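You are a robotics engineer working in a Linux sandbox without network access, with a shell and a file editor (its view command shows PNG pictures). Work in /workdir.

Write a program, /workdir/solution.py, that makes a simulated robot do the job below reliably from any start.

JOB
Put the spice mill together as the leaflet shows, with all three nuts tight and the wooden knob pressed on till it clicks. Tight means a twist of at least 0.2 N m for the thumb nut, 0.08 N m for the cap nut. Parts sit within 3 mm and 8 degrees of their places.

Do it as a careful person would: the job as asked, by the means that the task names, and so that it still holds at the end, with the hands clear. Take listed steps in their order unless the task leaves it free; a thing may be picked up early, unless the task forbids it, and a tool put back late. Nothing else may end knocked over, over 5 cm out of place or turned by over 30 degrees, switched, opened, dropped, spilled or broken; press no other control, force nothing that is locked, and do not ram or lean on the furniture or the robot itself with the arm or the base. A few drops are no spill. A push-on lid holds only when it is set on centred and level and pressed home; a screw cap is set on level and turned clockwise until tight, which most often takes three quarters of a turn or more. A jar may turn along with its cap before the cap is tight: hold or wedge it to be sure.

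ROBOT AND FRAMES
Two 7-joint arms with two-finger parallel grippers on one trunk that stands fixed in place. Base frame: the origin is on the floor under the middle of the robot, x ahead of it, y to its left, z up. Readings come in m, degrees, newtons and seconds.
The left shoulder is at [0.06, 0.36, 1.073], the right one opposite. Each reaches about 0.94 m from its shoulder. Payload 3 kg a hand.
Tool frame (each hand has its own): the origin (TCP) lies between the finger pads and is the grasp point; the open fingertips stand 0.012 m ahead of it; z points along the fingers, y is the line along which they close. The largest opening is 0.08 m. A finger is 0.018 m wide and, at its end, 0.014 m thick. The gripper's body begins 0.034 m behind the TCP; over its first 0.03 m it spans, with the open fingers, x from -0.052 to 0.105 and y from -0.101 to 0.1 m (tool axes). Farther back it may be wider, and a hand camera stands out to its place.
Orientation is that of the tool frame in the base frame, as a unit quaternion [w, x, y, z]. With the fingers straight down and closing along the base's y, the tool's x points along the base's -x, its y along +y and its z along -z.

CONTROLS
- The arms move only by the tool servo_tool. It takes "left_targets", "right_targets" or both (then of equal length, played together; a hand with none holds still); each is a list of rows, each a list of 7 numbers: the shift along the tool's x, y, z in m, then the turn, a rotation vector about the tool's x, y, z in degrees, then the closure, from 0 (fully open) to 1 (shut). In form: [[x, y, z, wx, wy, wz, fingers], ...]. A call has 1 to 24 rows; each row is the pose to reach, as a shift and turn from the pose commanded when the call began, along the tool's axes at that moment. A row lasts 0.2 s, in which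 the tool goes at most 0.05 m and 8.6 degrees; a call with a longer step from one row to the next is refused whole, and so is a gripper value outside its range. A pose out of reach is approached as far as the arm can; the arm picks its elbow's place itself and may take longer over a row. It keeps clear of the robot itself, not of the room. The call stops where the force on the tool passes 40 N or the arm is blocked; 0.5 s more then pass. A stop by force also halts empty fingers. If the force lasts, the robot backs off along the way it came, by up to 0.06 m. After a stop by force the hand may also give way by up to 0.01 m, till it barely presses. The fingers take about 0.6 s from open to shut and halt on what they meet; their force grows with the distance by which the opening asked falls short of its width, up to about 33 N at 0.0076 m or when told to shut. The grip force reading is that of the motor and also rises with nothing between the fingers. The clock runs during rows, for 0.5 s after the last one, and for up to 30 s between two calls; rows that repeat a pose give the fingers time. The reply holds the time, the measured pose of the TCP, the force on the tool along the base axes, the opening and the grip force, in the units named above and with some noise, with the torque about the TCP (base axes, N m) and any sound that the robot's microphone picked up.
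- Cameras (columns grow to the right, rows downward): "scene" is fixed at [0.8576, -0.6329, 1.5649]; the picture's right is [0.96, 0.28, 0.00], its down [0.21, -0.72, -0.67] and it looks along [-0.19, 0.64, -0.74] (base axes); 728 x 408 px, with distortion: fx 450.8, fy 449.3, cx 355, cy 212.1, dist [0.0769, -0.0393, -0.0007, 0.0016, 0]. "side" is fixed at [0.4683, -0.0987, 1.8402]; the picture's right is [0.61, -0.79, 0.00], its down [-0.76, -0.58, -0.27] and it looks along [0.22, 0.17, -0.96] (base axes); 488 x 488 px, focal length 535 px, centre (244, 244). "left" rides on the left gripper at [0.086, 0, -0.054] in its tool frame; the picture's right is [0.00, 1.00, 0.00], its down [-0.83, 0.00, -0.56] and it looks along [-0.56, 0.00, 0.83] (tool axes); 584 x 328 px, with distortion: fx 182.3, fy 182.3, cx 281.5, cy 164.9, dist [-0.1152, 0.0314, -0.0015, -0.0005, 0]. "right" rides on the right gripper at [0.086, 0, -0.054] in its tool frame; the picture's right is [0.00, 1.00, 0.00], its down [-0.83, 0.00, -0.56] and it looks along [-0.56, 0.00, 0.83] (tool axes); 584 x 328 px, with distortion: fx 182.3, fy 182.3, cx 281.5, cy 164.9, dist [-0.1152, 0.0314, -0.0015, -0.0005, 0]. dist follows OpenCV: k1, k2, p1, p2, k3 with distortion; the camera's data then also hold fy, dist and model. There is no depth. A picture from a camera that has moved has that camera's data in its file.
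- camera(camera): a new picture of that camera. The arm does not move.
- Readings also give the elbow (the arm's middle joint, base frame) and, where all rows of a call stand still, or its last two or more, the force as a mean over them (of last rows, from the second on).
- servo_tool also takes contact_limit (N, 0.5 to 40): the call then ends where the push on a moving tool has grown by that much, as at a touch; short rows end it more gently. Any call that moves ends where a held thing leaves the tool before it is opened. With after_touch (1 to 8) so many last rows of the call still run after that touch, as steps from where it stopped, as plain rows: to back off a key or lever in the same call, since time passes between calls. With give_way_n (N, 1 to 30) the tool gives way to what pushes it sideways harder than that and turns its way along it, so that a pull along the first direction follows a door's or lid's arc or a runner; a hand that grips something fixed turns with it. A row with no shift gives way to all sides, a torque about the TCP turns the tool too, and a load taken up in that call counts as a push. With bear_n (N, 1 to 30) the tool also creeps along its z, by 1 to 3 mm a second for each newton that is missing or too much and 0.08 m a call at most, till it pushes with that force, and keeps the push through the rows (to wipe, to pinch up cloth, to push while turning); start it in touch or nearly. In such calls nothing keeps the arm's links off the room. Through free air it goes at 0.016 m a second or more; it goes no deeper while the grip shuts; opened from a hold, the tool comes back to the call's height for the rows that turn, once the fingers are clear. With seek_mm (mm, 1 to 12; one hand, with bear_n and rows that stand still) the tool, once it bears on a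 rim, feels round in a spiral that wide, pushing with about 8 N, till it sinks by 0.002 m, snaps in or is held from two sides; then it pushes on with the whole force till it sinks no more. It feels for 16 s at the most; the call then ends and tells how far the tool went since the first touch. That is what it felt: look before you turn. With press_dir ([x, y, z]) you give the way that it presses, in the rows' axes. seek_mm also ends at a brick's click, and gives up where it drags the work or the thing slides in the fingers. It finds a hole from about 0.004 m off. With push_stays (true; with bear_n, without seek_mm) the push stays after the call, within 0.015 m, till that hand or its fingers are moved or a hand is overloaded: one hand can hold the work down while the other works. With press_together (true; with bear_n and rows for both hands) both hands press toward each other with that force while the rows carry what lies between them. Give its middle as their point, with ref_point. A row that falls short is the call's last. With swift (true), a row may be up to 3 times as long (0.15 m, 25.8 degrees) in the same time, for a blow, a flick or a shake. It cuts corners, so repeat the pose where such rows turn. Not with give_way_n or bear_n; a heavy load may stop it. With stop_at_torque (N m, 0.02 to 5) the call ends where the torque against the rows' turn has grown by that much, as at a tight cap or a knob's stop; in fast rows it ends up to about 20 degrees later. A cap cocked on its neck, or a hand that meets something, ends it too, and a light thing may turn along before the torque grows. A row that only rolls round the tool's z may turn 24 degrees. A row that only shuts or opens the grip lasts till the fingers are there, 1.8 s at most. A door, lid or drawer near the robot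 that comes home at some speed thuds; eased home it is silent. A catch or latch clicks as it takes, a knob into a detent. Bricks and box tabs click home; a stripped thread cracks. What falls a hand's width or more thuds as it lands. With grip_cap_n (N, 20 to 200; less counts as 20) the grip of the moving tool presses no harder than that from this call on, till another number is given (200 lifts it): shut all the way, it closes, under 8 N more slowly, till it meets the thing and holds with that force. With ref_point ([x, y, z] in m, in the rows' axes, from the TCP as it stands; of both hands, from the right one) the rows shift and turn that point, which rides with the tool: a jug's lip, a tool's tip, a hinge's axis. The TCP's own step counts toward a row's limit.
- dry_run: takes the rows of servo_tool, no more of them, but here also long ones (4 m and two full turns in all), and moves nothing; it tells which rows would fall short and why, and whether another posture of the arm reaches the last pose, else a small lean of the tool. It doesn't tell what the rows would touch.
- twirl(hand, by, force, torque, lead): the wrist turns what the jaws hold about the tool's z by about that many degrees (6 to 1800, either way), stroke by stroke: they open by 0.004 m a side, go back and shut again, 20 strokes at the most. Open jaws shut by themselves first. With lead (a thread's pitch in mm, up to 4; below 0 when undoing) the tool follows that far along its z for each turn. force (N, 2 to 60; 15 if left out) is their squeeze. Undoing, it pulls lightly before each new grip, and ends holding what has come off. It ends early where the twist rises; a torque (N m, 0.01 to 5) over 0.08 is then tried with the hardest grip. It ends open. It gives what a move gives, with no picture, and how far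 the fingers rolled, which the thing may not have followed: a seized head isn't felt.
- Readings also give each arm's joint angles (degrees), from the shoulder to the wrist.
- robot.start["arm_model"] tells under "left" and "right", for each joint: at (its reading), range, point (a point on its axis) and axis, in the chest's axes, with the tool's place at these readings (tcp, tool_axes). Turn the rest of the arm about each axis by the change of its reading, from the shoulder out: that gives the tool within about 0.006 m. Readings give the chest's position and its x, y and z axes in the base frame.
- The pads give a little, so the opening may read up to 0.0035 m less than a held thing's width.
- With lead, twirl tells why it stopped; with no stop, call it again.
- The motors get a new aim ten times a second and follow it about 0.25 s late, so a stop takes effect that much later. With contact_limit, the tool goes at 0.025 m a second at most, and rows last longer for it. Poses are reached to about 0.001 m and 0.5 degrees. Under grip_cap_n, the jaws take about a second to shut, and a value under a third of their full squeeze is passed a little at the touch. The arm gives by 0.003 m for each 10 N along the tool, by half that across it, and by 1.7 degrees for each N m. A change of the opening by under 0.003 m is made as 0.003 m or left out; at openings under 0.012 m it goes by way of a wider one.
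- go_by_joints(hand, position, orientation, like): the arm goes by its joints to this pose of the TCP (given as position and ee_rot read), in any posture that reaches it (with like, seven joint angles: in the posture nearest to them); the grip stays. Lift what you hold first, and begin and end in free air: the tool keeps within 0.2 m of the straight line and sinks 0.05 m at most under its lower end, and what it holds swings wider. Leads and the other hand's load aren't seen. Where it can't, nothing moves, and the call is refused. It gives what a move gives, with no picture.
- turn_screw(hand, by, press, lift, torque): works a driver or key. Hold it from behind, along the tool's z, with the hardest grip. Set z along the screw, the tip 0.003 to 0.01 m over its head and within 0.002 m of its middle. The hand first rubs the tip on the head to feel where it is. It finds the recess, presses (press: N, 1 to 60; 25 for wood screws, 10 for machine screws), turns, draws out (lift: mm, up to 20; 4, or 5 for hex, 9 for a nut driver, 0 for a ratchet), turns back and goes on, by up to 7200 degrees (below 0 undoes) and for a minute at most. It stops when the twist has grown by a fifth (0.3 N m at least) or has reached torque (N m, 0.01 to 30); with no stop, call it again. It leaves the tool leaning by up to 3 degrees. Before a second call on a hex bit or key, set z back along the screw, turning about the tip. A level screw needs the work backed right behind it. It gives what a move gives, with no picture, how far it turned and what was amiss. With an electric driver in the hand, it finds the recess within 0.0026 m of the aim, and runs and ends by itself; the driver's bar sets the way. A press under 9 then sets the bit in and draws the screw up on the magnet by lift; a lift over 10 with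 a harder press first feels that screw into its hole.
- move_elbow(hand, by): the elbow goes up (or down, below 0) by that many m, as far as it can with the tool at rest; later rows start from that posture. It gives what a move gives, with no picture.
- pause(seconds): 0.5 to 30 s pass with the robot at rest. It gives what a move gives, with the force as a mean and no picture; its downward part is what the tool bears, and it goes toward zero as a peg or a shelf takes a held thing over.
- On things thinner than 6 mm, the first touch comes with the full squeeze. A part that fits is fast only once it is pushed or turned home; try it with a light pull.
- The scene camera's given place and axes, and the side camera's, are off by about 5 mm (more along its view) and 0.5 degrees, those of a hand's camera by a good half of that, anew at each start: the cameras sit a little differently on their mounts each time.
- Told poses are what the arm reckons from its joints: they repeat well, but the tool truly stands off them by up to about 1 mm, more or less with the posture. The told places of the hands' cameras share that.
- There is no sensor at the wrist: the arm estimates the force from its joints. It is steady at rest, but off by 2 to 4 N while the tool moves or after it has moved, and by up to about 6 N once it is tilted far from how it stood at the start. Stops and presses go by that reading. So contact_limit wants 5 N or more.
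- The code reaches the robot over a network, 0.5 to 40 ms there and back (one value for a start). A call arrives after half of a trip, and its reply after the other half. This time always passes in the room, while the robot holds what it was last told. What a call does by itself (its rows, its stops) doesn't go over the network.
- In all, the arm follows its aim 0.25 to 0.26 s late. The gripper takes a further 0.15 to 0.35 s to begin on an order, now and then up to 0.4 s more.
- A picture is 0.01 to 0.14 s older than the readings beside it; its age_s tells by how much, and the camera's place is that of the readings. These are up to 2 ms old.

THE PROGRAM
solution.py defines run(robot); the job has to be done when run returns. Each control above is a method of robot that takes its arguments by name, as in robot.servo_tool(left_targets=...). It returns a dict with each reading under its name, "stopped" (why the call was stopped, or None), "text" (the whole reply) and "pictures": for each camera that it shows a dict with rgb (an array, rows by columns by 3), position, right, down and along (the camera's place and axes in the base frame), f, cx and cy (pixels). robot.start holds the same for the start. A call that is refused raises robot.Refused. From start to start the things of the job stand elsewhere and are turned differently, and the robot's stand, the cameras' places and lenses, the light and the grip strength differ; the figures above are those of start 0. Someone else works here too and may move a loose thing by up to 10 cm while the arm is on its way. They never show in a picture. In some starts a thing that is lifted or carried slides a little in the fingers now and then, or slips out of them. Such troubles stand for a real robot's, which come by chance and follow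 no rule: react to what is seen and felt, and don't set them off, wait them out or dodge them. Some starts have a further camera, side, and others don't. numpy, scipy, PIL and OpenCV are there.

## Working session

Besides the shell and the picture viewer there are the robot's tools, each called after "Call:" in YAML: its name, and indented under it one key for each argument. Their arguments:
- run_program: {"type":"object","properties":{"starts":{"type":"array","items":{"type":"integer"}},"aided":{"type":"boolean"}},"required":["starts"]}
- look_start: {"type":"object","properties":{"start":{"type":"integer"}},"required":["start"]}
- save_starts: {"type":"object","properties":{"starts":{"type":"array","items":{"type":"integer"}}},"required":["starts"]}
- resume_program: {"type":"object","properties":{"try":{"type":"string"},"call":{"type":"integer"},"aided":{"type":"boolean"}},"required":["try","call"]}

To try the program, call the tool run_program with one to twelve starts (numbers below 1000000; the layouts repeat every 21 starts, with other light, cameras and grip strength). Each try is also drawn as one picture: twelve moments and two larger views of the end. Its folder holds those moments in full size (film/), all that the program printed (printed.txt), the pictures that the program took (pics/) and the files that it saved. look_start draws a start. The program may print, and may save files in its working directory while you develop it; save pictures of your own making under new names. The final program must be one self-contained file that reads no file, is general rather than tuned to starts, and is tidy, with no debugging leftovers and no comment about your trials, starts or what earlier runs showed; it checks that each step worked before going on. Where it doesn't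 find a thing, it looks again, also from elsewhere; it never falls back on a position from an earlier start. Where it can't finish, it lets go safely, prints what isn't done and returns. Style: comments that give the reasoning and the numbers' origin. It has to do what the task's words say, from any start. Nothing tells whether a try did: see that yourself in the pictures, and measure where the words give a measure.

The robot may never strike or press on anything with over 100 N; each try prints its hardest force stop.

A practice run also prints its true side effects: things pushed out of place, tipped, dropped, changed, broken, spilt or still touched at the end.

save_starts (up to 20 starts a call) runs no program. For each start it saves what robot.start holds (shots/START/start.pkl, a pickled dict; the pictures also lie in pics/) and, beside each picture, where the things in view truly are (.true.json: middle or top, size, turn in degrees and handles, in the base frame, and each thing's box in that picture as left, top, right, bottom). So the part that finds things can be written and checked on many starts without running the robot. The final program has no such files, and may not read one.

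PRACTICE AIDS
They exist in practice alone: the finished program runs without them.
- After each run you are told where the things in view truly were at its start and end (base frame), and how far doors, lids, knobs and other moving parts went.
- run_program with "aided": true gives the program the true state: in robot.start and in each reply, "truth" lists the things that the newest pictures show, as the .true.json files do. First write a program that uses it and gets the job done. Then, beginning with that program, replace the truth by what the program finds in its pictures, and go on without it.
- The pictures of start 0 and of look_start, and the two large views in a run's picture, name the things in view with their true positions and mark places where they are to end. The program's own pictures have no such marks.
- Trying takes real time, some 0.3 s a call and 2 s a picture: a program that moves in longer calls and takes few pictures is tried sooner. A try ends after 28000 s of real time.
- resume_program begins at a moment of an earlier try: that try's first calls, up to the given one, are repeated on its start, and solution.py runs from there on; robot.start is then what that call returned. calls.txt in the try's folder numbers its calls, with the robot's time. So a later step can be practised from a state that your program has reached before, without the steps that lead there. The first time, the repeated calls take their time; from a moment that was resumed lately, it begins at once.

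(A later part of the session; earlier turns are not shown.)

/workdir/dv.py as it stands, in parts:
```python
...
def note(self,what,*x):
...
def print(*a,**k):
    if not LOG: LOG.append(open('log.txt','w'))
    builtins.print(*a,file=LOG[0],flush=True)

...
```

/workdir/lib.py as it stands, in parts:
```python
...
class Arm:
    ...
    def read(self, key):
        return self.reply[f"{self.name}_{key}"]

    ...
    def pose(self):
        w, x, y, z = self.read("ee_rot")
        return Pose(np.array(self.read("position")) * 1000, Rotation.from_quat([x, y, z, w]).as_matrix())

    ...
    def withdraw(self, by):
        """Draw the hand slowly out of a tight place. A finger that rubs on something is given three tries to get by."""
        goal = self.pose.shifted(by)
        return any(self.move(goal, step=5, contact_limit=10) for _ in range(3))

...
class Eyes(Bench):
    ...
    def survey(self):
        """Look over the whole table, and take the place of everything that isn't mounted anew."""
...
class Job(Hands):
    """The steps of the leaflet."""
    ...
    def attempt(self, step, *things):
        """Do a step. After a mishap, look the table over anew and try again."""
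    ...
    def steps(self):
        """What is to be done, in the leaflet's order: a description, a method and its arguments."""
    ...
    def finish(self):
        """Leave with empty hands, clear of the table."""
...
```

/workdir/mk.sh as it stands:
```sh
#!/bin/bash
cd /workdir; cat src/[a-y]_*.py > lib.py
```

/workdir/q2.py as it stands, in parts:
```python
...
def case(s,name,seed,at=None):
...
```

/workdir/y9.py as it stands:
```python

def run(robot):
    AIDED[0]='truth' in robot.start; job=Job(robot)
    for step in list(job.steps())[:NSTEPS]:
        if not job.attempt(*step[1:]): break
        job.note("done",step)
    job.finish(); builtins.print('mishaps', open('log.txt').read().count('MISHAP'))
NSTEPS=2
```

```bash
cd /workdir && for s in 380 394 397; do echo "== $s"; grep -v "found\|confirm" runs/057_start$s/log.txt | cut -c1-330 | tail -32; done
```

```text
== 380
#1 survey t=40 cpu=1 {}
mount left [ 1.78 -0.27 -1.13] [ 0.19 -0.11 -0.07] [783.9  85.2 740. ] yaw -115.5 lean 0.0 0.88
mount right [ 0.63 -0.37 -2.68] [ 0.04  0.01 -0.22] [784.5  85.  740. ] yaw -115.5 lean 0.0 0.9
DONE bring the case within reach t=76
    truth case [784.  86. 740.] tilt 0 | in case [0. 0. 0.] 0
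plan drawer at [621.8 253.4 740. ] yaw -97.2 lean 0.0: right cost 2.9 tilt 45->45 wind -7->-26 goal [724.9 113.4 754. ] yaw -115.5 lean 0.0 t=76
  grasped t=102 p=[619.2 253.6 769.9] F=[-1.7 -1.   1.4] Mz=0.11 w=59.5 g=39.0   59
  #25 sight drawer moved [0.9 0.8 0. ] -0.2 q 0.61 | slid [0.6 0.6 1.8] q 0.69 w=59.5
  case [ 0.68 -0.44  0.  ] 0.03 0.8
  slide t=112 p=[669.2 139.1 785. ] F=[-3.4  0.1  1.2] Mz=0.27 w=59.5 g=39.4   drawer True 0 0
  slid t=115 p=[721.4 113.6 783.5] F=[-0.8  0.   1.2] Mz=0.17 w=59.5 g=39.0   drawer [  0.19 -13.6   -0.42]
DONE slide the drawer in t=119
    truth drawer [723.6 112.8 754. ] tilt 0 | in case [  2.3 -66.   14. ] 1
== 394
  case [-0.31  1.72  0.  ] -0.53 0.94
DONE bring the case within reach t=148
    truth case [753.  74. 740.] tilt 0 | in case [0. 0. 0.] 0
plan drawer at [678.2 268.7 740. ] yaw -120.3 lean 0.0: left cost 6.8 tilt 35->35 wind -30->30 goal [695.4  41.7 754. ] yaw -60.4 lean 0.0 t=148
  unwind t=152 p=[674.2 270.7 817.9] F=[0.  0.  0.8] Mz=0.00 w=75.4 g=0.1   [40.6, 21.9, -15.9, 119.4, -92.7, 15.1, -62.1] True [-20.7, 44.5, 24.3, 97.8, -161.5, -12.1, -54.9]
  unwound t=158 p=[ 674.4  271.2 1069.6] F=[-0.8 -1.   0.1] Mz=0.21 w=75.4 g=0.0   [-76.1, 17.4, 84.3, 128.9, -6.7, 17.5, -201.7]
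MISHAP Mishap('the drawer is not where it was') ['t=161 p=[675.2 269.7 819.5] F=[-0.5 -0.3  1. ] Mz=0.21 w=75.4 g=0.1  ']
setback: the drawer is not where it was
#33 survey t=199 cpu=28 {}
plan drawer at [612.2 273.5 740. ] yaw -116.7 lean 0.0: left cost 8.0 tilt 35->35 wind -27->30 goal [696.4  41.9 754. ] yaw -60.4 lean 0.0 t=199
  grasped t=215 p=[608.6 274.6 770.3] F=[-1.2 -0.  -0.1] Mz=0.08 w=59.8 g=23.8   59
MISHAP Mishap('the left arm was held up on its way, or lost its load') ['t=218 p=[608.4 275.5 880.7] F=[-1.2 -0.7 -0.1] Mz=0.12 w=49.7 g=0.1  the held thing left the tool; the commanded pose  ']
    truth drawer [597.3 271.4 740. ] tilt 0 | in case [-248.8  -36.1    0. ] -39
setback: the left arm was held up on its way, or lost its load
#57 survey t=258 cpu=33 {}
  unwind t=277 p=[506.6 245.2 858.4] F=[-0.9  1.1 -0.7] Mz=0.00 w=79.8 g=0.1   [-41.5, 15.8, 49.1, 143.0, -148.4, 14.3, -40.5] False [-41.5, 15.8, 49.1, 143.0, -148.4, 14.3, -40.5]
  unwound t=284 p=[ 557.7  345.6 1069.9] F=[-1.4  0.6 -0.5] Mz=0.09 w=79.8 g=0.0   [9.8, -19.0, -6.6, 154.5, 15.5, 6.7, -201.5]
  unwind t=286 p=[557.2 344.3 859.1] F=[-1.6  0.1  0.1] Mz=0.16 w=79.8 g=0.1   [141.2, -24.7, -139.2, 154.7, 11.9, -31.8, -207.8] False [141.2, -24.7, -139.2, 154.7, 11.9, -31.8, -207.8]
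  unwound t=292 p=[ 617.3  220.3 1070.2] F=[-1.7  0.5 -0.8] Mz=0.01 w=79.8 g=0.2   [11.9, -5.8, 0.4, 140.9, -16.8, 7.2, -161.1]
  #77 examined drawer 0.74 [596.1 270.3 740. ] yaw -98.7 lean 0.0[err [-0.5 -1.1  0.5] tilt 0]
plan drawer at [596.1 270.3 740. ] yaw -98.7 lean 0.0: right cost 5.2 tilt 45->45 wind -9->30 goal [696.1  41.2 754. ] yaw -60.3 lean 0.0 t=294
  unwind t=294 p=[616.5 219.8 859.3] F=[-2.2  0.5  0.3] Mz=-0.01 w=79.8 g=0.1   [-3.8, 24.9, 12.3, 120.5, -139.6, 3.9, -45.1] False [-3.8, 24.9, 12.3, 120.5, -139.6, 3.9, -45.1]
  unwound t=326 p=[ 609.7  430.5 1089.5] F=[-0.1 -0.1  0.5] Mz=0.01 w=79.8 g=0.1   [-2.4, 0.3, -4.9, 115.4, 0.2, 64.3, -117.4]
  grasped t=342 p=[594.  271.2 769.5] F=[ 1.   1.3 -0.4] Mz=-0.08 w=59.8 g=24.1   59
  #86 sight drawer moved [ 0.3 -0.7  0. ] 1.0 q 0.72 | slid [-0.5 -1.   1. ] q 0.77 w=59.8
  case [1.65 0.37 0.  ] -0.07 0.94
  slide t=355 p=[643.6  11.9 784.5] F=[-1.4  1.5  0.1] Mz=-0.09 w=59.8 g=24.2   drawer True 0 0
  slid t=359 p=[694.   40.3 783.4] F=[-0.9 -0.5 -0.8] Mz=0.18 w=59.8 g=24.3   drawer [  0.16 -13.69  -0.1 ]
DONE slide the drawer in t=362
    truth drawer [697.5  42.4 754. ] tilt 0 | in case [ -0.4 -63.8  14. ] -1
  unwind t=367 p=[659.6  20.4 827.9] F=[ 0.4 -0.6 -1.2] Mz=0.13 w=73.6 g=0.1   [23.1, 44.9, 5.4, 91.6, -139.1, 2.2, -44.7] False [23.1, 44.9, 5.4, 91.6, -139.1, 2.2, -44.7]
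  unwound t=374 p=[ 609.5 -430.6 1090.4] F=[0.1 0.7 1.7] Mz=-0.06 w=73.6 g=0.0   [0.6, 0.2, -8.0, 115.4, 0.1, 64.2, -117.5]
== 397
#1 survey t=40 cpu=1 {}
mount left [-1.38  0.37  4.03] [-0.43  0.1  -0.01] [791.8  76.9 740. ] yaw -59.9 lean 0.0 0.92
mount right [ 0.39 -1.94 -1.03] [-0.07  0.22  0.05] [793.8  77.6 740. ] yaw -60.0 lean 0.0 0.84
  way case left 56 0.64 0.64
  draw t=64 p=[ 610.9  430.  1090.8] F=[ 2.7  2.1 -0.5] Mz=-0.09 w=80.0 g=0.0   [-33.83  12.31   0.  ] 0 [-45.4 -46.   30.7] yaw 90.0 lean 130.0
  case [-2.06 -1.6   0.  ] 0.21 0.78
  drawn t=113 p=[693.7 105.1 771.5] F=[2.  3.4 1.8] Mz=-0.37 w=56.6 g=0.0   [-33.83  12.31   0.  ] [-35.41  12.98   0.8 ]
  case [-0.97  0.89  0.  ] -0.81 0.93
DONE bring the case within reach t=118
    truth case [758.  89. 740.] tilt 0 | in case [0. 0. 0.] 0
plan drawer at [676.  232.4 740. ] yaw -89.2 lean 0.0: left cost 4.1 tilt 35->35 wind 1->29 goal [699.7  56.8 754. ] yaw -60.6 lean 0.0 t=118
  unwind t=122 p=[671.2 231.9 818.6] F=[ 1.1  3.4 -0.1] Mz=-0.33 w=75.4 g=0.1   [39.9, 21.7, -16.5, 119.7, -94.3, 14.9, -60.3] True [19.2, 36.2, -14.6, 108.9, -117.9, -2.7, -50.4]
  unwound t=126 p=[ 672.2  232.4 1070. ] F=[ 2.3  3.  -1.1] Mz=-0.35 w=75.4 g=0.1   [0.4, 2.4, 10.4, 128.2, -25.4, 16.7, -146.1]
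  grasped t=136 p=[671.5 231.8 770.5] F=[2.8 4.8 0.3] Mz=-0.43 w=59.6 g=41.7   59
  #32 sight drawer moved [0.2 0.1 0. ] 0.1 q 0.82 | slid [ 0.2  0.  -0. ] q 0.82 w=59.6
  case [ 0.79 -0.23  0.  ] 0.11 0.78
  slide t=151 p=[646.6  25.4 786. ] F=[-0.8  2.3  4.9] Mz=-0.31 w=59.6 g=40.6   drawer True 0 0
  slid t=155 p=[696.5  54.6 784.7] F=[-0.3  4.1  6.2] Mz=-0.25 w=59.6 g=41.0   drawer [ -0.18 -14.28   0.15]
DONE slide the drawer in t=158
    truth drawer [701.5  57.4 754. ] tilt 0 | in case [  0.2 -64.7  14. ] 0
```

```bash
cd /workdir && sed 's/NSTEPS=2/NSTEPS=8/' y9.py > y11.py && cat lib.py dv.py y11.py > solution.py
```

```text
(no output)
```

Call:
run_program:
  starts: [1042]
  aided: true

```text
start 1042: the program ran to its end; ended at 589 s after 472 calls; force stops 0; side effects: none; picture: runs/058_start1042/film.png
truly, at the start (base frame, m): mill case middle [0.792, 0.06, 0.82], turned -117.0 degrees; spice drawer middle [0.623, 0.253, 0.761], turned -78.0 degrees; mill shaft middle [0.834, 0.25, 0.813], turned -109.0 degrees; cone burr middle [0.815, 0.323, 0.752], turned -103.0 degrees; ring burr middle [0.669, 0.393, 0.75], turned -118.0 degrees; brass hopper middle [0.777, 0.404, 0.761], turned -88.0 degrees; iron bridge middle [0.855, -0.119, 0.745], turned -75.0 degrees; bronze bush middle [0.749, -0.092, 0.75], turned -60.0 degrees; spacer ring middle [0.795, -0.157, 0.746], turned -93.0 degrees; crank arm middle [0.631, 0.009, 0.753], turned -100.0 degrees; thumb nut middle [0.762, -0.226, 0.748], turned -96.0 degrees; thumb nut middle [0.687, -0.315, 0.748], turned -75.0 degrees; cap nut middle [0.83, -0.295, 0.751], turned -127.0 degrees; wooden knob middle [0.675, -0.23, 0.757], turned -111.0 degrees; shaft holder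 middle [0.834, 0.25, 0.753], turned -109.0 degrees
truly, at the end (base frame, m): mill case middle [0.786, 0.058, 0.82], turned -117.0 degrees; spice drawer middle [0.765, 0.068, 0.775], turned -117.0 degrees; mill shaft middle [0.786, 0.058, 0.866], turned -131.0 degrees; cone burr middle [0.786, 0.058, 0.836], turned -130.0 degrees; ring burr middle [0.785, 0.058, 0.834], turned 3.0 degrees; brass hopper middle [0.785, 0.058, 0.858], turned -127.0 degrees; iron bridge middle [0.786, 0.059, 0.885], turned 63.0 degrees; bronze bush middle [0.749, -0.092, 0.75], turned -60.0 degrees; spacer ring middle [0.706, -0.156, 0.746], turned -102.0 degrees; crank arm middle [0.631, 0.009, 0.753], turned -100.0 degrees; thumb nut middle [0.762, -0.226, 0.748], turned -96.0 degrees; thumb nut middle [0.687, -0.315, 0.748], turned -75.0 degrees; cap nut middle [0.83, -0.295, 0.751], turned -127.0 degrees; wooden knob middle [0.675, -0.23, 0.757], turned -111.0 degrees; shaft holder middle [0.837, 0.243, 0.753], turned -108.0 degrees
mishaps 2
```

```bash
cd /workdir && awk '/DONE mount the hopper/{m=1} m{print}' runs/058_start1042/log.txt | grep -v "  found" | cut -c1-260; echo; grep -n "MISHAP" runs/058_start1042/log.txt | cut -c1-200
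```

```text
DONE mount the hopper t=461
    truth hopper [785.  58. 837.] tilt 0 | in case [ 0.5 -0.9 97. ] -10
plan bridge at [ 854.8 -119.9  740. ] yaw 104.9 lean 0.0: None
plan bridge at [ 854.8 -119.9  740. ] yaw 104.9 lean 0.0: None
  way bridge right 0 2.31 2.31
plan spacer at [ 795.1 -158.1  740. ] yaw 0.0 lean 0.0: right cost 1.0 tilt 35->35 wind -10->-20 goal [ 705. -155.  740.] yaw -10.0 lean 0.0 t=461
  #137 confirm spacer moved [-0.5 -0.2] 0.0 lean 0 q 0.89
  #138 confirm spacer moved [-0.2  0.3] 0.0 lean 0 q 0.94
  #139 confirm spacer moved [-0.2 -0. ] 0.0 lean 0 q 0.94
  grasped t=487 p=[ 794.3 -158.   757.4] F=[ 0.   0.2 -0.3] Mz=0.20 w=26.9 g=29.0   27.8
  #141 confirm bridge moved [-0.7 -0. ] -0.0 lean 0 q 0.92
  pressed t=508 p=[ 865.8 -124.6  764.2] F=[-2.7  0.9  5.1] Mz=0.27 w=0.0 g=22.7   [ 0.39 -0.67  0.27]
  drag t=514 p=[ 815.5 -210.1  764.2] F=[1.5 3.5 3.6] Mz=0.08 w=0.0 g=22.3   bridge [-50.  -86.6   0. ] [-49.91 -86.17   0.27]
  #144 examined bridge 0.92 [ 812.7 -194.   740. ] yaw 102.6 lean 0.0[err [-0.3 -1.   0. ] tilt 0]
plan bridge at [ 812.7 -194.   740. ] yaw 102.6 lean 0.0: right cost 4.6 tilt 10->10 wind -77->63 goal [784.7  56.6 880. ] yaw -117.5 lean 0.0 t=525
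  unwind t=536 p=[ 788.  -280.1  859.1] F=[ 0.6 -0.  -1.5] Mz=0.08 w=41.8 g=0.1   [-12.3, 44.1, 12.7, 100.6, -64.2, -2.0, -133.0] False [-12.3, 44.1, 12.7, 100.6, -64.2, -2.0, -133.0]
  unwound t=541 p=[ 758.4 -179.7 1070.2] F=[-0.3 -0.1  0.2] Mz=0.08 w=41.8 g=0.0   [17.1, 33.3, -0.1, 71.1, -10.1, 76.4, -82.9]
  #148 confirm bridge moved [-0.4  0.2] 0.0 lean 0 q 0.96
  #149 confirm bridge moved [-0.1  0.3] 0.0 lean 0 q 0.89
  #150 confirm bridge moved [ 0.2 -0.3] -0.0 lean 0 q 0.83
  grasped t=551 p=[ 806.5 -166.8  756.6] F=[-1.6  0.9  0.8] Mz=-0.02 w=25.8 g=28.8   26
  #152 sight bridge moved [-0.5 -1.3  0. ] 0.1 q 0.92 | slid [-0.6 -1.1  0.4] q 0.92 w=25.8
  case [0.81 0.47 0.  ] -0.06 0.95
  insert t=572 p=[773.2  34.3 896.9] F=[ 0.6 -0.8 -1.5] Mz=0.21 w=25.8 g=28.8  the force on the tool changed by as much as was a  bridge 0.31 [0. 0. 0.] 0
  case [ 0.13 -0.13  0.  ] 0.08 0.88
  #156 inspect bridge high 0.4 lean 0 q 0.92
DONE mount the bridge t=579
    truth bridge [786.  59. 880.] tilt 0 | in case [ -0.9  -0.5 140. ] -180

28:MISHAP Mishap('the drawer is not where it was') ['t=117 p=[590.7 245.9 817.2] F=[1.2 1.3 0.1] Mz=0.06 w=75.5 g=0.1  ']
88:MISHAP Mishap('the fingers did not get down to the cone') ['t=291 p=[808.4 321.3 778. ] F=[ 1.  -0.2  2.2] Mz=0.13 w=41.3 g=0.2  the force on the tool changed by as much as was a ']
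```

```bash
cd /workdir && grep -n "pause" runs/056_start1042/calls.txt | head; tail -2 runs/056_start1042/calls.txt; cat > y12.py <<'E'

def run(robot):
    AIDED[0]='truth' in robot.start; job=Job(robot)
    done=['drawer','shaft','cone','ring','hopper']
    for n in done: job.parts[n].seated=True
    for a in job.arms:
        if a.pose.p[2]<1000: a.withdraw(Z*(1000-a.pose.p[2]))
    job.setbacks=3; job.survey()
    for n in done: job.parts[n].pose=job.case.pose@job.parts[n].seat
    for n in job.parts:
        if job.parts[n].holds and n not in done: job.parts[n].pose=None
    job.survey()
    for step in list(job.steps())[7:9]:
        if not job.attempt(*step[1:]): break
        job.note("done",step)
    job.finish(); builtins.print('mishaps', open('log.txt').read().count('MISHAP'))
E
cat lib.py dv.py y12.py > solution.py
```

```text
316:316 454.9 s pause
359:359 493.7 s pause
404:404 535.7 s pause
449:449 576.0 s pause
494:494 618.1 s pause
539:539 659.9 s pause
584:584 700.9 s pause
629:629 741.4 s pause
632 744.5 s dry_run
633 747.9 s servo_tool
```

Call:
resume_program:
  try: "056_start1042"
  call: 359
  aided: true

```text
start 1042: the program ran to its end; ended at 793 s after 231 calls; force stops 0; side effects: none; picture: runs/059_start1042/film.png
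truly, at the start (base frame, m): mill case middle [0.792, 0.06, 0.82], turned -117.0 degrees; spice drawer middle [0.623, 0.253, 0.761], turned -78.0 degrees; mill shaft middle [0.834, 0.25, 0.813], turned -109.0 degrees; cone burr middle [0.815, 0.323, 0.752], turned -103.0 degrees; ring burr middle [0.669, 0.393, 0.75], turned -118.0 degrees; brass hopper middle [0.777, 0.404, 0.761], turned -88.0 degrees; iron bridge middle [0.855, -0.119, 0.745], turned -75.0 degrees; bronze bush middle [0.749, -0.092, 0.75], turned -60.0 degrees; spacer ring middle [0.795, -0.157, 0.746], turned -93.0 degrees; crank arm middle [0.631, 0.009, 0.753], turned -100.0 degrees; thumb nut middle [0.762, -0.226, 0.748], turned -96.0 degrees; thumb nut middle [0.687, -0.315, 0.748], turned -75.0 degrees; cap nut middle [0.83, -0.295, 0.751], turned -127.0 degrees; wooden knob middle [0.675, -0.23, 0.757], turned -111.0 degrees; shaft holder middle [0.834, 0.25, 0.753], turned -109.0 degrees
truly, at the end (base frame, m): mill case middle [0.784, 0.059, 0.82], turned -118.0 degrees; spice drawer middle [0.764, 0.07, 0.775], turned -118.0 degrees; mill shaft middle [0.784, 0.059, 0.866], turned -126.0 degrees; cone burr middle [0.784, 0.059, 0.836], turned -69.0 degrees; ring burr middle [0.784, 0.059, 0.834], turned 2.0 degrees; brass hopper middle [0.785, 0.059, 0.858], turned -127.0 degrees; iron bridge middle [0.784, 0.059, 0.885], turned 62.0 degrees; bronze bush middle [0.785, 0.059, 0.89], turned -18.0 degrees; spacer ring middle [0.675, -0.141, 0.746], turned -102.0 degrees; crank arm middle [0.631, 0.009, 0.753], turned -100.0 degrees; thumb nut middle [0.762, -0.226, 0.748], turned -96.0 degrees; thumb nut middle [0.687, -0.315, 0.748], turned -75.0 degrees; cap nut middle [0.83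, -0.295, 0.751], turned -127.0 degrees; wooden knob middle [0.675, -0.23, 0.757], turned -111.0 degrees; shaft holder middle [0.834, 0.25, 0.753], turned -109.0 degrees
mishaps 0
```

```bash
cd /workdir && grep -v "  found" runs/059_start1042/log.txt | cut -c1-240; cat final.py | head -40
```

```text
#1 survey t=529 cpu=1 {}
mount left [ 0.26 -0.31 -4.61] [-0.17 -0.1  -0.09] [784.3  57.5 740. ] yaw -117.7 lean 0.0 0.61
mount right [-0.85 -0.5  -3.02] [-0.16 -0.05 -0.1 ] [784.5  58.1 740. ] yaw -117.7 lean 0.0 0.7
#14 survey t=608 cpu=13 {}
plan bridge at [870.6 -62.1 740. ] yaw 107.0 lean 0.0: None
plan bridge at [870.6 -62.1 740. ] yaw 107.0 lean 0.0: None
  way bridge right 0 4.65 4.65
  #28 confirm bridge moved [-0.  -0.4] -0.1 lean 0 q 0.86
  pressed t=630 p=[882.7 -88.  765.3] F=[-0.4  0.8  2.2] Mz=0.13 w=0.0 g=22.2   [-0.    0.59  0.3 ]
  drag t=638 p=[ 858.2 -225.3  765.1] F=[3.3 3.1 3. ] Mz=0.25 w=0.0 g=22.9   bridge [ -24.31 -137.87    0.  ] [-2.4500e+01 -1.3671e+02  1.0000e-01]
  #31 examined bridge 0.91 [ 860.9 -171.   740.6] yaw 99.4 lean 0.2[err [-0.1 -0.   0.6] tilt 0]
plan bridge at [ 860.9 -171.   740.6] yaw 99.4 lean 0.2: None
plan bridge at [ 860.9 -171.   740.6] yaw 99.4 lean 0.2: None
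  way bridge right 0 0.4 0.4
  #35 confirm bridge moved [-0.2 -0.5] -0.0 lean 0 q 0.74
  pressed t=674 p=[ 862.8 -176.4  765.2] F=[ 1.6 -1.6  2.4] Mz=0.08 w=0.0 g=22.9   [-0.34  1.1  -0.4 ]
  drag t=678 p=[ 809.  -219.1  765.1] F=[4.9 1.5 4.3] Mz=0.03 w=0.0 g=22.4   bridge [-54.83 -43.52   0.  ] [-54.14 -41.6   -0.5 ]
  #38 examined bridge 0.89 [ 806.2 -214.8  740. ] yaw 97.8 lean 0.0[err [ 0.2 -0.8  0. ] tilt 0]
plan bridge at [ 806.2 -214.8  740. ] yaw 97.8 lean 0.0: right cost 4.5 tilt 10->10 wind -82->62 goal [784.4  58.  880. ] yaw -117.7 lean 0.0 t=688
  unwind t=697 p=[ 790.7 -286.4  858.7] F=[ 2.8 -0.3 -2.1] Mz=0.04 w=41.8 g=0.1   [-12.3, 44.1, 12.4, 101.3, -58.1, -2.5, -138.8] False [-12.3, 44.1, 12.4, 101.3, -58.1, -2.5, -138.8]
  unwound t=702 p=[ 753.3 -197.6 1070.5] F=[ 0.9  0.4 -2.1] Mz=0.08 w=41.8 g=0.1   [15.7, 31.7, 0.0, 73.7, -10.3, 76.2, -79.2]
  #42 confirm bridge moved [-0.8  0.2] -0.0 lean 0 q 0.91
  #43 confirm bridge moved [0.  0.2] -0.0 lean 0 q 0.84
  #44 confirm bridge moved [-0. -0.] 0.0 lean 0 q 0.78
  grasped t=710 p=[ 801.7 -186.6  756.5] F=[-0.3  1.8  0.8] Mz=0.11 w=25.8 g=29.4   26
  #46 sight bridge moved [-0.3 -0.8  0. ] 0.2 q 0.88 | slid [-0.3 -0.5  0.5] q 0.95 w=25.8
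  case [-0.07  0.1   0.  ] -0.01 0.93
  insert t=731 p=[771.9  33.8 896.6] F=[ 1.6  0.4 -0.5] Mz=0.15 w=25.8 g=29.1  the force on the tool changed by as much as was a  bridge 0.11 [0. 0. 0.] 0
  case [0.05 0.   0.  ] 0.09 0.87
  #50 inspect bridge high 1.0 lean 0 q 0.93
DONE mount the bridge t=738
    truth bridge [785.  58. 880.] tilt 0 | in case [  0.4   1.4 140. ] -179
plan bush at [748.8 -91.6 740. ] yaw 0.0 lean 0.0: left cost 4.7 tilt 35->35 wind 10->52 goal [784.4  58.1 880. ] yaw 42.3 lean 0.0 t=738
  #53 confirm bush moved [-1.2 -1.5] 0.0 lean 0 q 0.93
  #54 confirm bush moved [ 0.1 -0.1] 0.0 lean 0 q 0.89
  #55 confirm bush moved [-0.2 -0.2] 0.0 lean 0 q 0.84
  grasped t=761 p=[747.5 -94.1 767. ] F=[ 1.  -1.2  1.4] Mz=0.23 w=22.7 g=29.6   23.4
  #57 sight bush moved [ 0.6 -1.   0. ] 0.0 q 0.87 | slid [ 0.7 -1.   0.1] q 0.87 w=22.6
  case [-0.63 -1.22  0.  ] -0.03 0.87
  insert t=776 p=[783.8  57.8 906.8] F=[ 0.1 -0.6  5.6] Mz=0.24 w=22.6 g=29.2   bush -0.19 [0. 0. 0.] 0
  case [-0.54  0.67  0.  ] -0.15 0.84
  #61 inspect bush high 1.4 lean 0 q 0.91
DONE mount the bush t=784
    truth bush [785.  59. 880.] tilt 0 | in case [ -0.5   0.9 140. ] 100
import re,subprocess,ast
subprocess.run('./mk.sh')
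s=open('lib.py').read()
s=''.join(l for l in s.splitlines(True) if not re.match(r'\s*(self|job)\.note\(',l))
assert 'note(' not in s
s=open('head.txt').read()+'\n'+s
ast.parse(s)
open('final_solution.py','w').write(s)
# unused locals / names
tree=ast.parse(s)
for f in ast.walk(tree):
    if isinstance(f,ast.FunctionDef):
        st={n.id for n in ast.walk(f) if isinstance(n,ast.Name) and isinstance(n.ctx,ast.Store)}|{a.arg for a in f.args.args}
        ld={n.id for n in ast.walk(f) if isinstance(n,ast.Name) and isinstance(n.ctx,ast.Load)}
        u=st-ld-{'_','self'}
        if u: print('unused in',f.name,u)
names=[n.name for n in ast.walk(tree) if isinstance(n,(ast.FunctionDef,ast.ClassDef))]+[t.id for n in tree.body if isinstance(n,ast.Assign) for tt in n.targets for t in ast.walk(tt) if isinstance(t,ast.Name)]+[a.asname or a.name for n in tree.body if isinstance(n,(ast.Import,ast.ImportFrom)) for a in n.names]
for n in set(names):
    if len(re.findall(r'\b'+n+r'\b',s))<2 and not n.startswith('__'): print('once',n)
attrs={n.attr for n in ast.walk(tree) if isinstance(n,ast.Attribute) and isinstance(n.ctx,ast.Store)}-{n.attr for n in ast.walk(tree) if isinstance(n,ast.Attribute) and isinstance(n.ctx,ast.Load)}
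print('attrs never read',attrs, len(s.splitlines()),'lines, longest',max(map(len,s.splitlines())))
```

```bash
cd /workdir && cp -r src src_060 && ./mk.sh && python3 final.py && cp final_solution.py solution.py && diff runs/056_start1052/solution.py solution.py; grep -n -i "trial\b\|earlier run\|start [0-9]\|debug\|open(" solution.py
```

```text
unused in outlines {'eye', 'step'}
attrs never read set() 2139 lines, longest 160
1186c1186,1188
<         if wound and not arm.load or not arm.can(*self.route(arm, arm.pose, goal), *then) or not self.follow(arm, goal):
---
>         arrived = (arm.load or not wound) and arm.can(*self.route(arm, arm.pose, goal), *then) and self.follow(arm, goal)
>         # The forearm may also have rolled over on the way.
>         if not arrived or then and not arm.load and abs(arm.read("joint angles")[4]) > 110:
1697a1700,1718
>     def tow(self, part, seat):
>         """The shift by which part is best dragged, and the options for the hand. Where that has no room over the middle
>         of a long part, it goes near an end, and pulls within 45 degrees of the part's length so that the rest trails."""
>         skin, fixed = part.pose(part.shape.walls), self.cloud(part, *self.movable())
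>         for out in (0, 30, -30, 55, -55) if part.long else (0,):
>             end = part.pose.R @ part.lengthwise * out
>             top = skin[np.argmax(skin[:, 2] - np.hypot(*(skin - part.pose(part.shape.middle) - end)[:, :2].T))]
>             touches = [on_edge(top, pointing(toward, tilt)) for toward in range(0, 360, 20) for tilt in (15, 35, 50, 60)]
>             touches = [(arm, touch) for touch in touches if gap(touch.shifted(Z * 5), hand_boxes(0), skin) > 1
>                        for arm in self.arms if effort(arm, touch, 0, fixed) < np.inf]
>             ways = [heading(bearing(part.pose.R[:, 2]) + way) for way in range(0, 360, 20) if touches]
>             shifts = [way * by for way in ways if way @ end >= 0.7 * abs(out) for by in (25, 45, 70, 100, 140)]
>             merits = np.array([self.dragging(part, shift, seat, fixed) for shift in shifts])
>             for shift in (shifts[index] for index in np.argsort(-merits)[:15] if merits[index] > -np.inf):
>                 options = [(0, arm, 0, [touch.shifted(shift * share) for share in (0, 0.5, 1)]) for arm, touch in touches]
>                 if any(all(effort(arm, pose, 0, fixed) < np.inf for pose in poses) for _, arm, _, poses in options):
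>                     return shift, options
>         raise Mishap(f"no hand can get at the {part.name}")
> 
1701,1713c1722
<         skin, fixed = part.pose(part.shape.walls), self.cloud(part, *self.movable())
<         top = skin[np.argmax(skin[:, 2] - np.hypot(*(skin - part.pose(part.shape.middle))[:, :2].T))]
<         touches = [on_edge(top, pointing(toward, tilt)) for toward in range(0, 360, 20) for tilt in (15, 35, 50, 60)]
<         touches = [(arm, touch) for touch in touches if gap(touch.shifted(Z * 5), hand_boxes(0), skin) > 1
<                    for arm in self.arms if effort(arm, touch, 0, fixed) < np.inf]
<         shifts = [heading(bearing(part.pose.R[:, 2]) + way) * by for way in range(0, 360, 20) for by in (25, 45, 70, 100, 140) if touches]
<         merits = np.array([self.dragging(part, shift, seat, fixed) for shift in shifts])
<         for shift in (shifts[index] for index in np.argsort(-merits)[:15] if merits[index] > -np.inf):
<             options = [(0, arm, 0, [touch.shifted(shift * share) for share in (0, 0.5, 1)]) for arm, touch in touches]
<             if any(all(effort(arm, pose, 0, fixed) < np.inf for pose in poses) for _, arm, _, poses in options):
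<                 break
<         else:
<             raise Mishap(f"no hand can get at the {part.name}")
---
>         skin, (shift, options) = part.pose(part.shape.walls), self.tow(part, seat)
```

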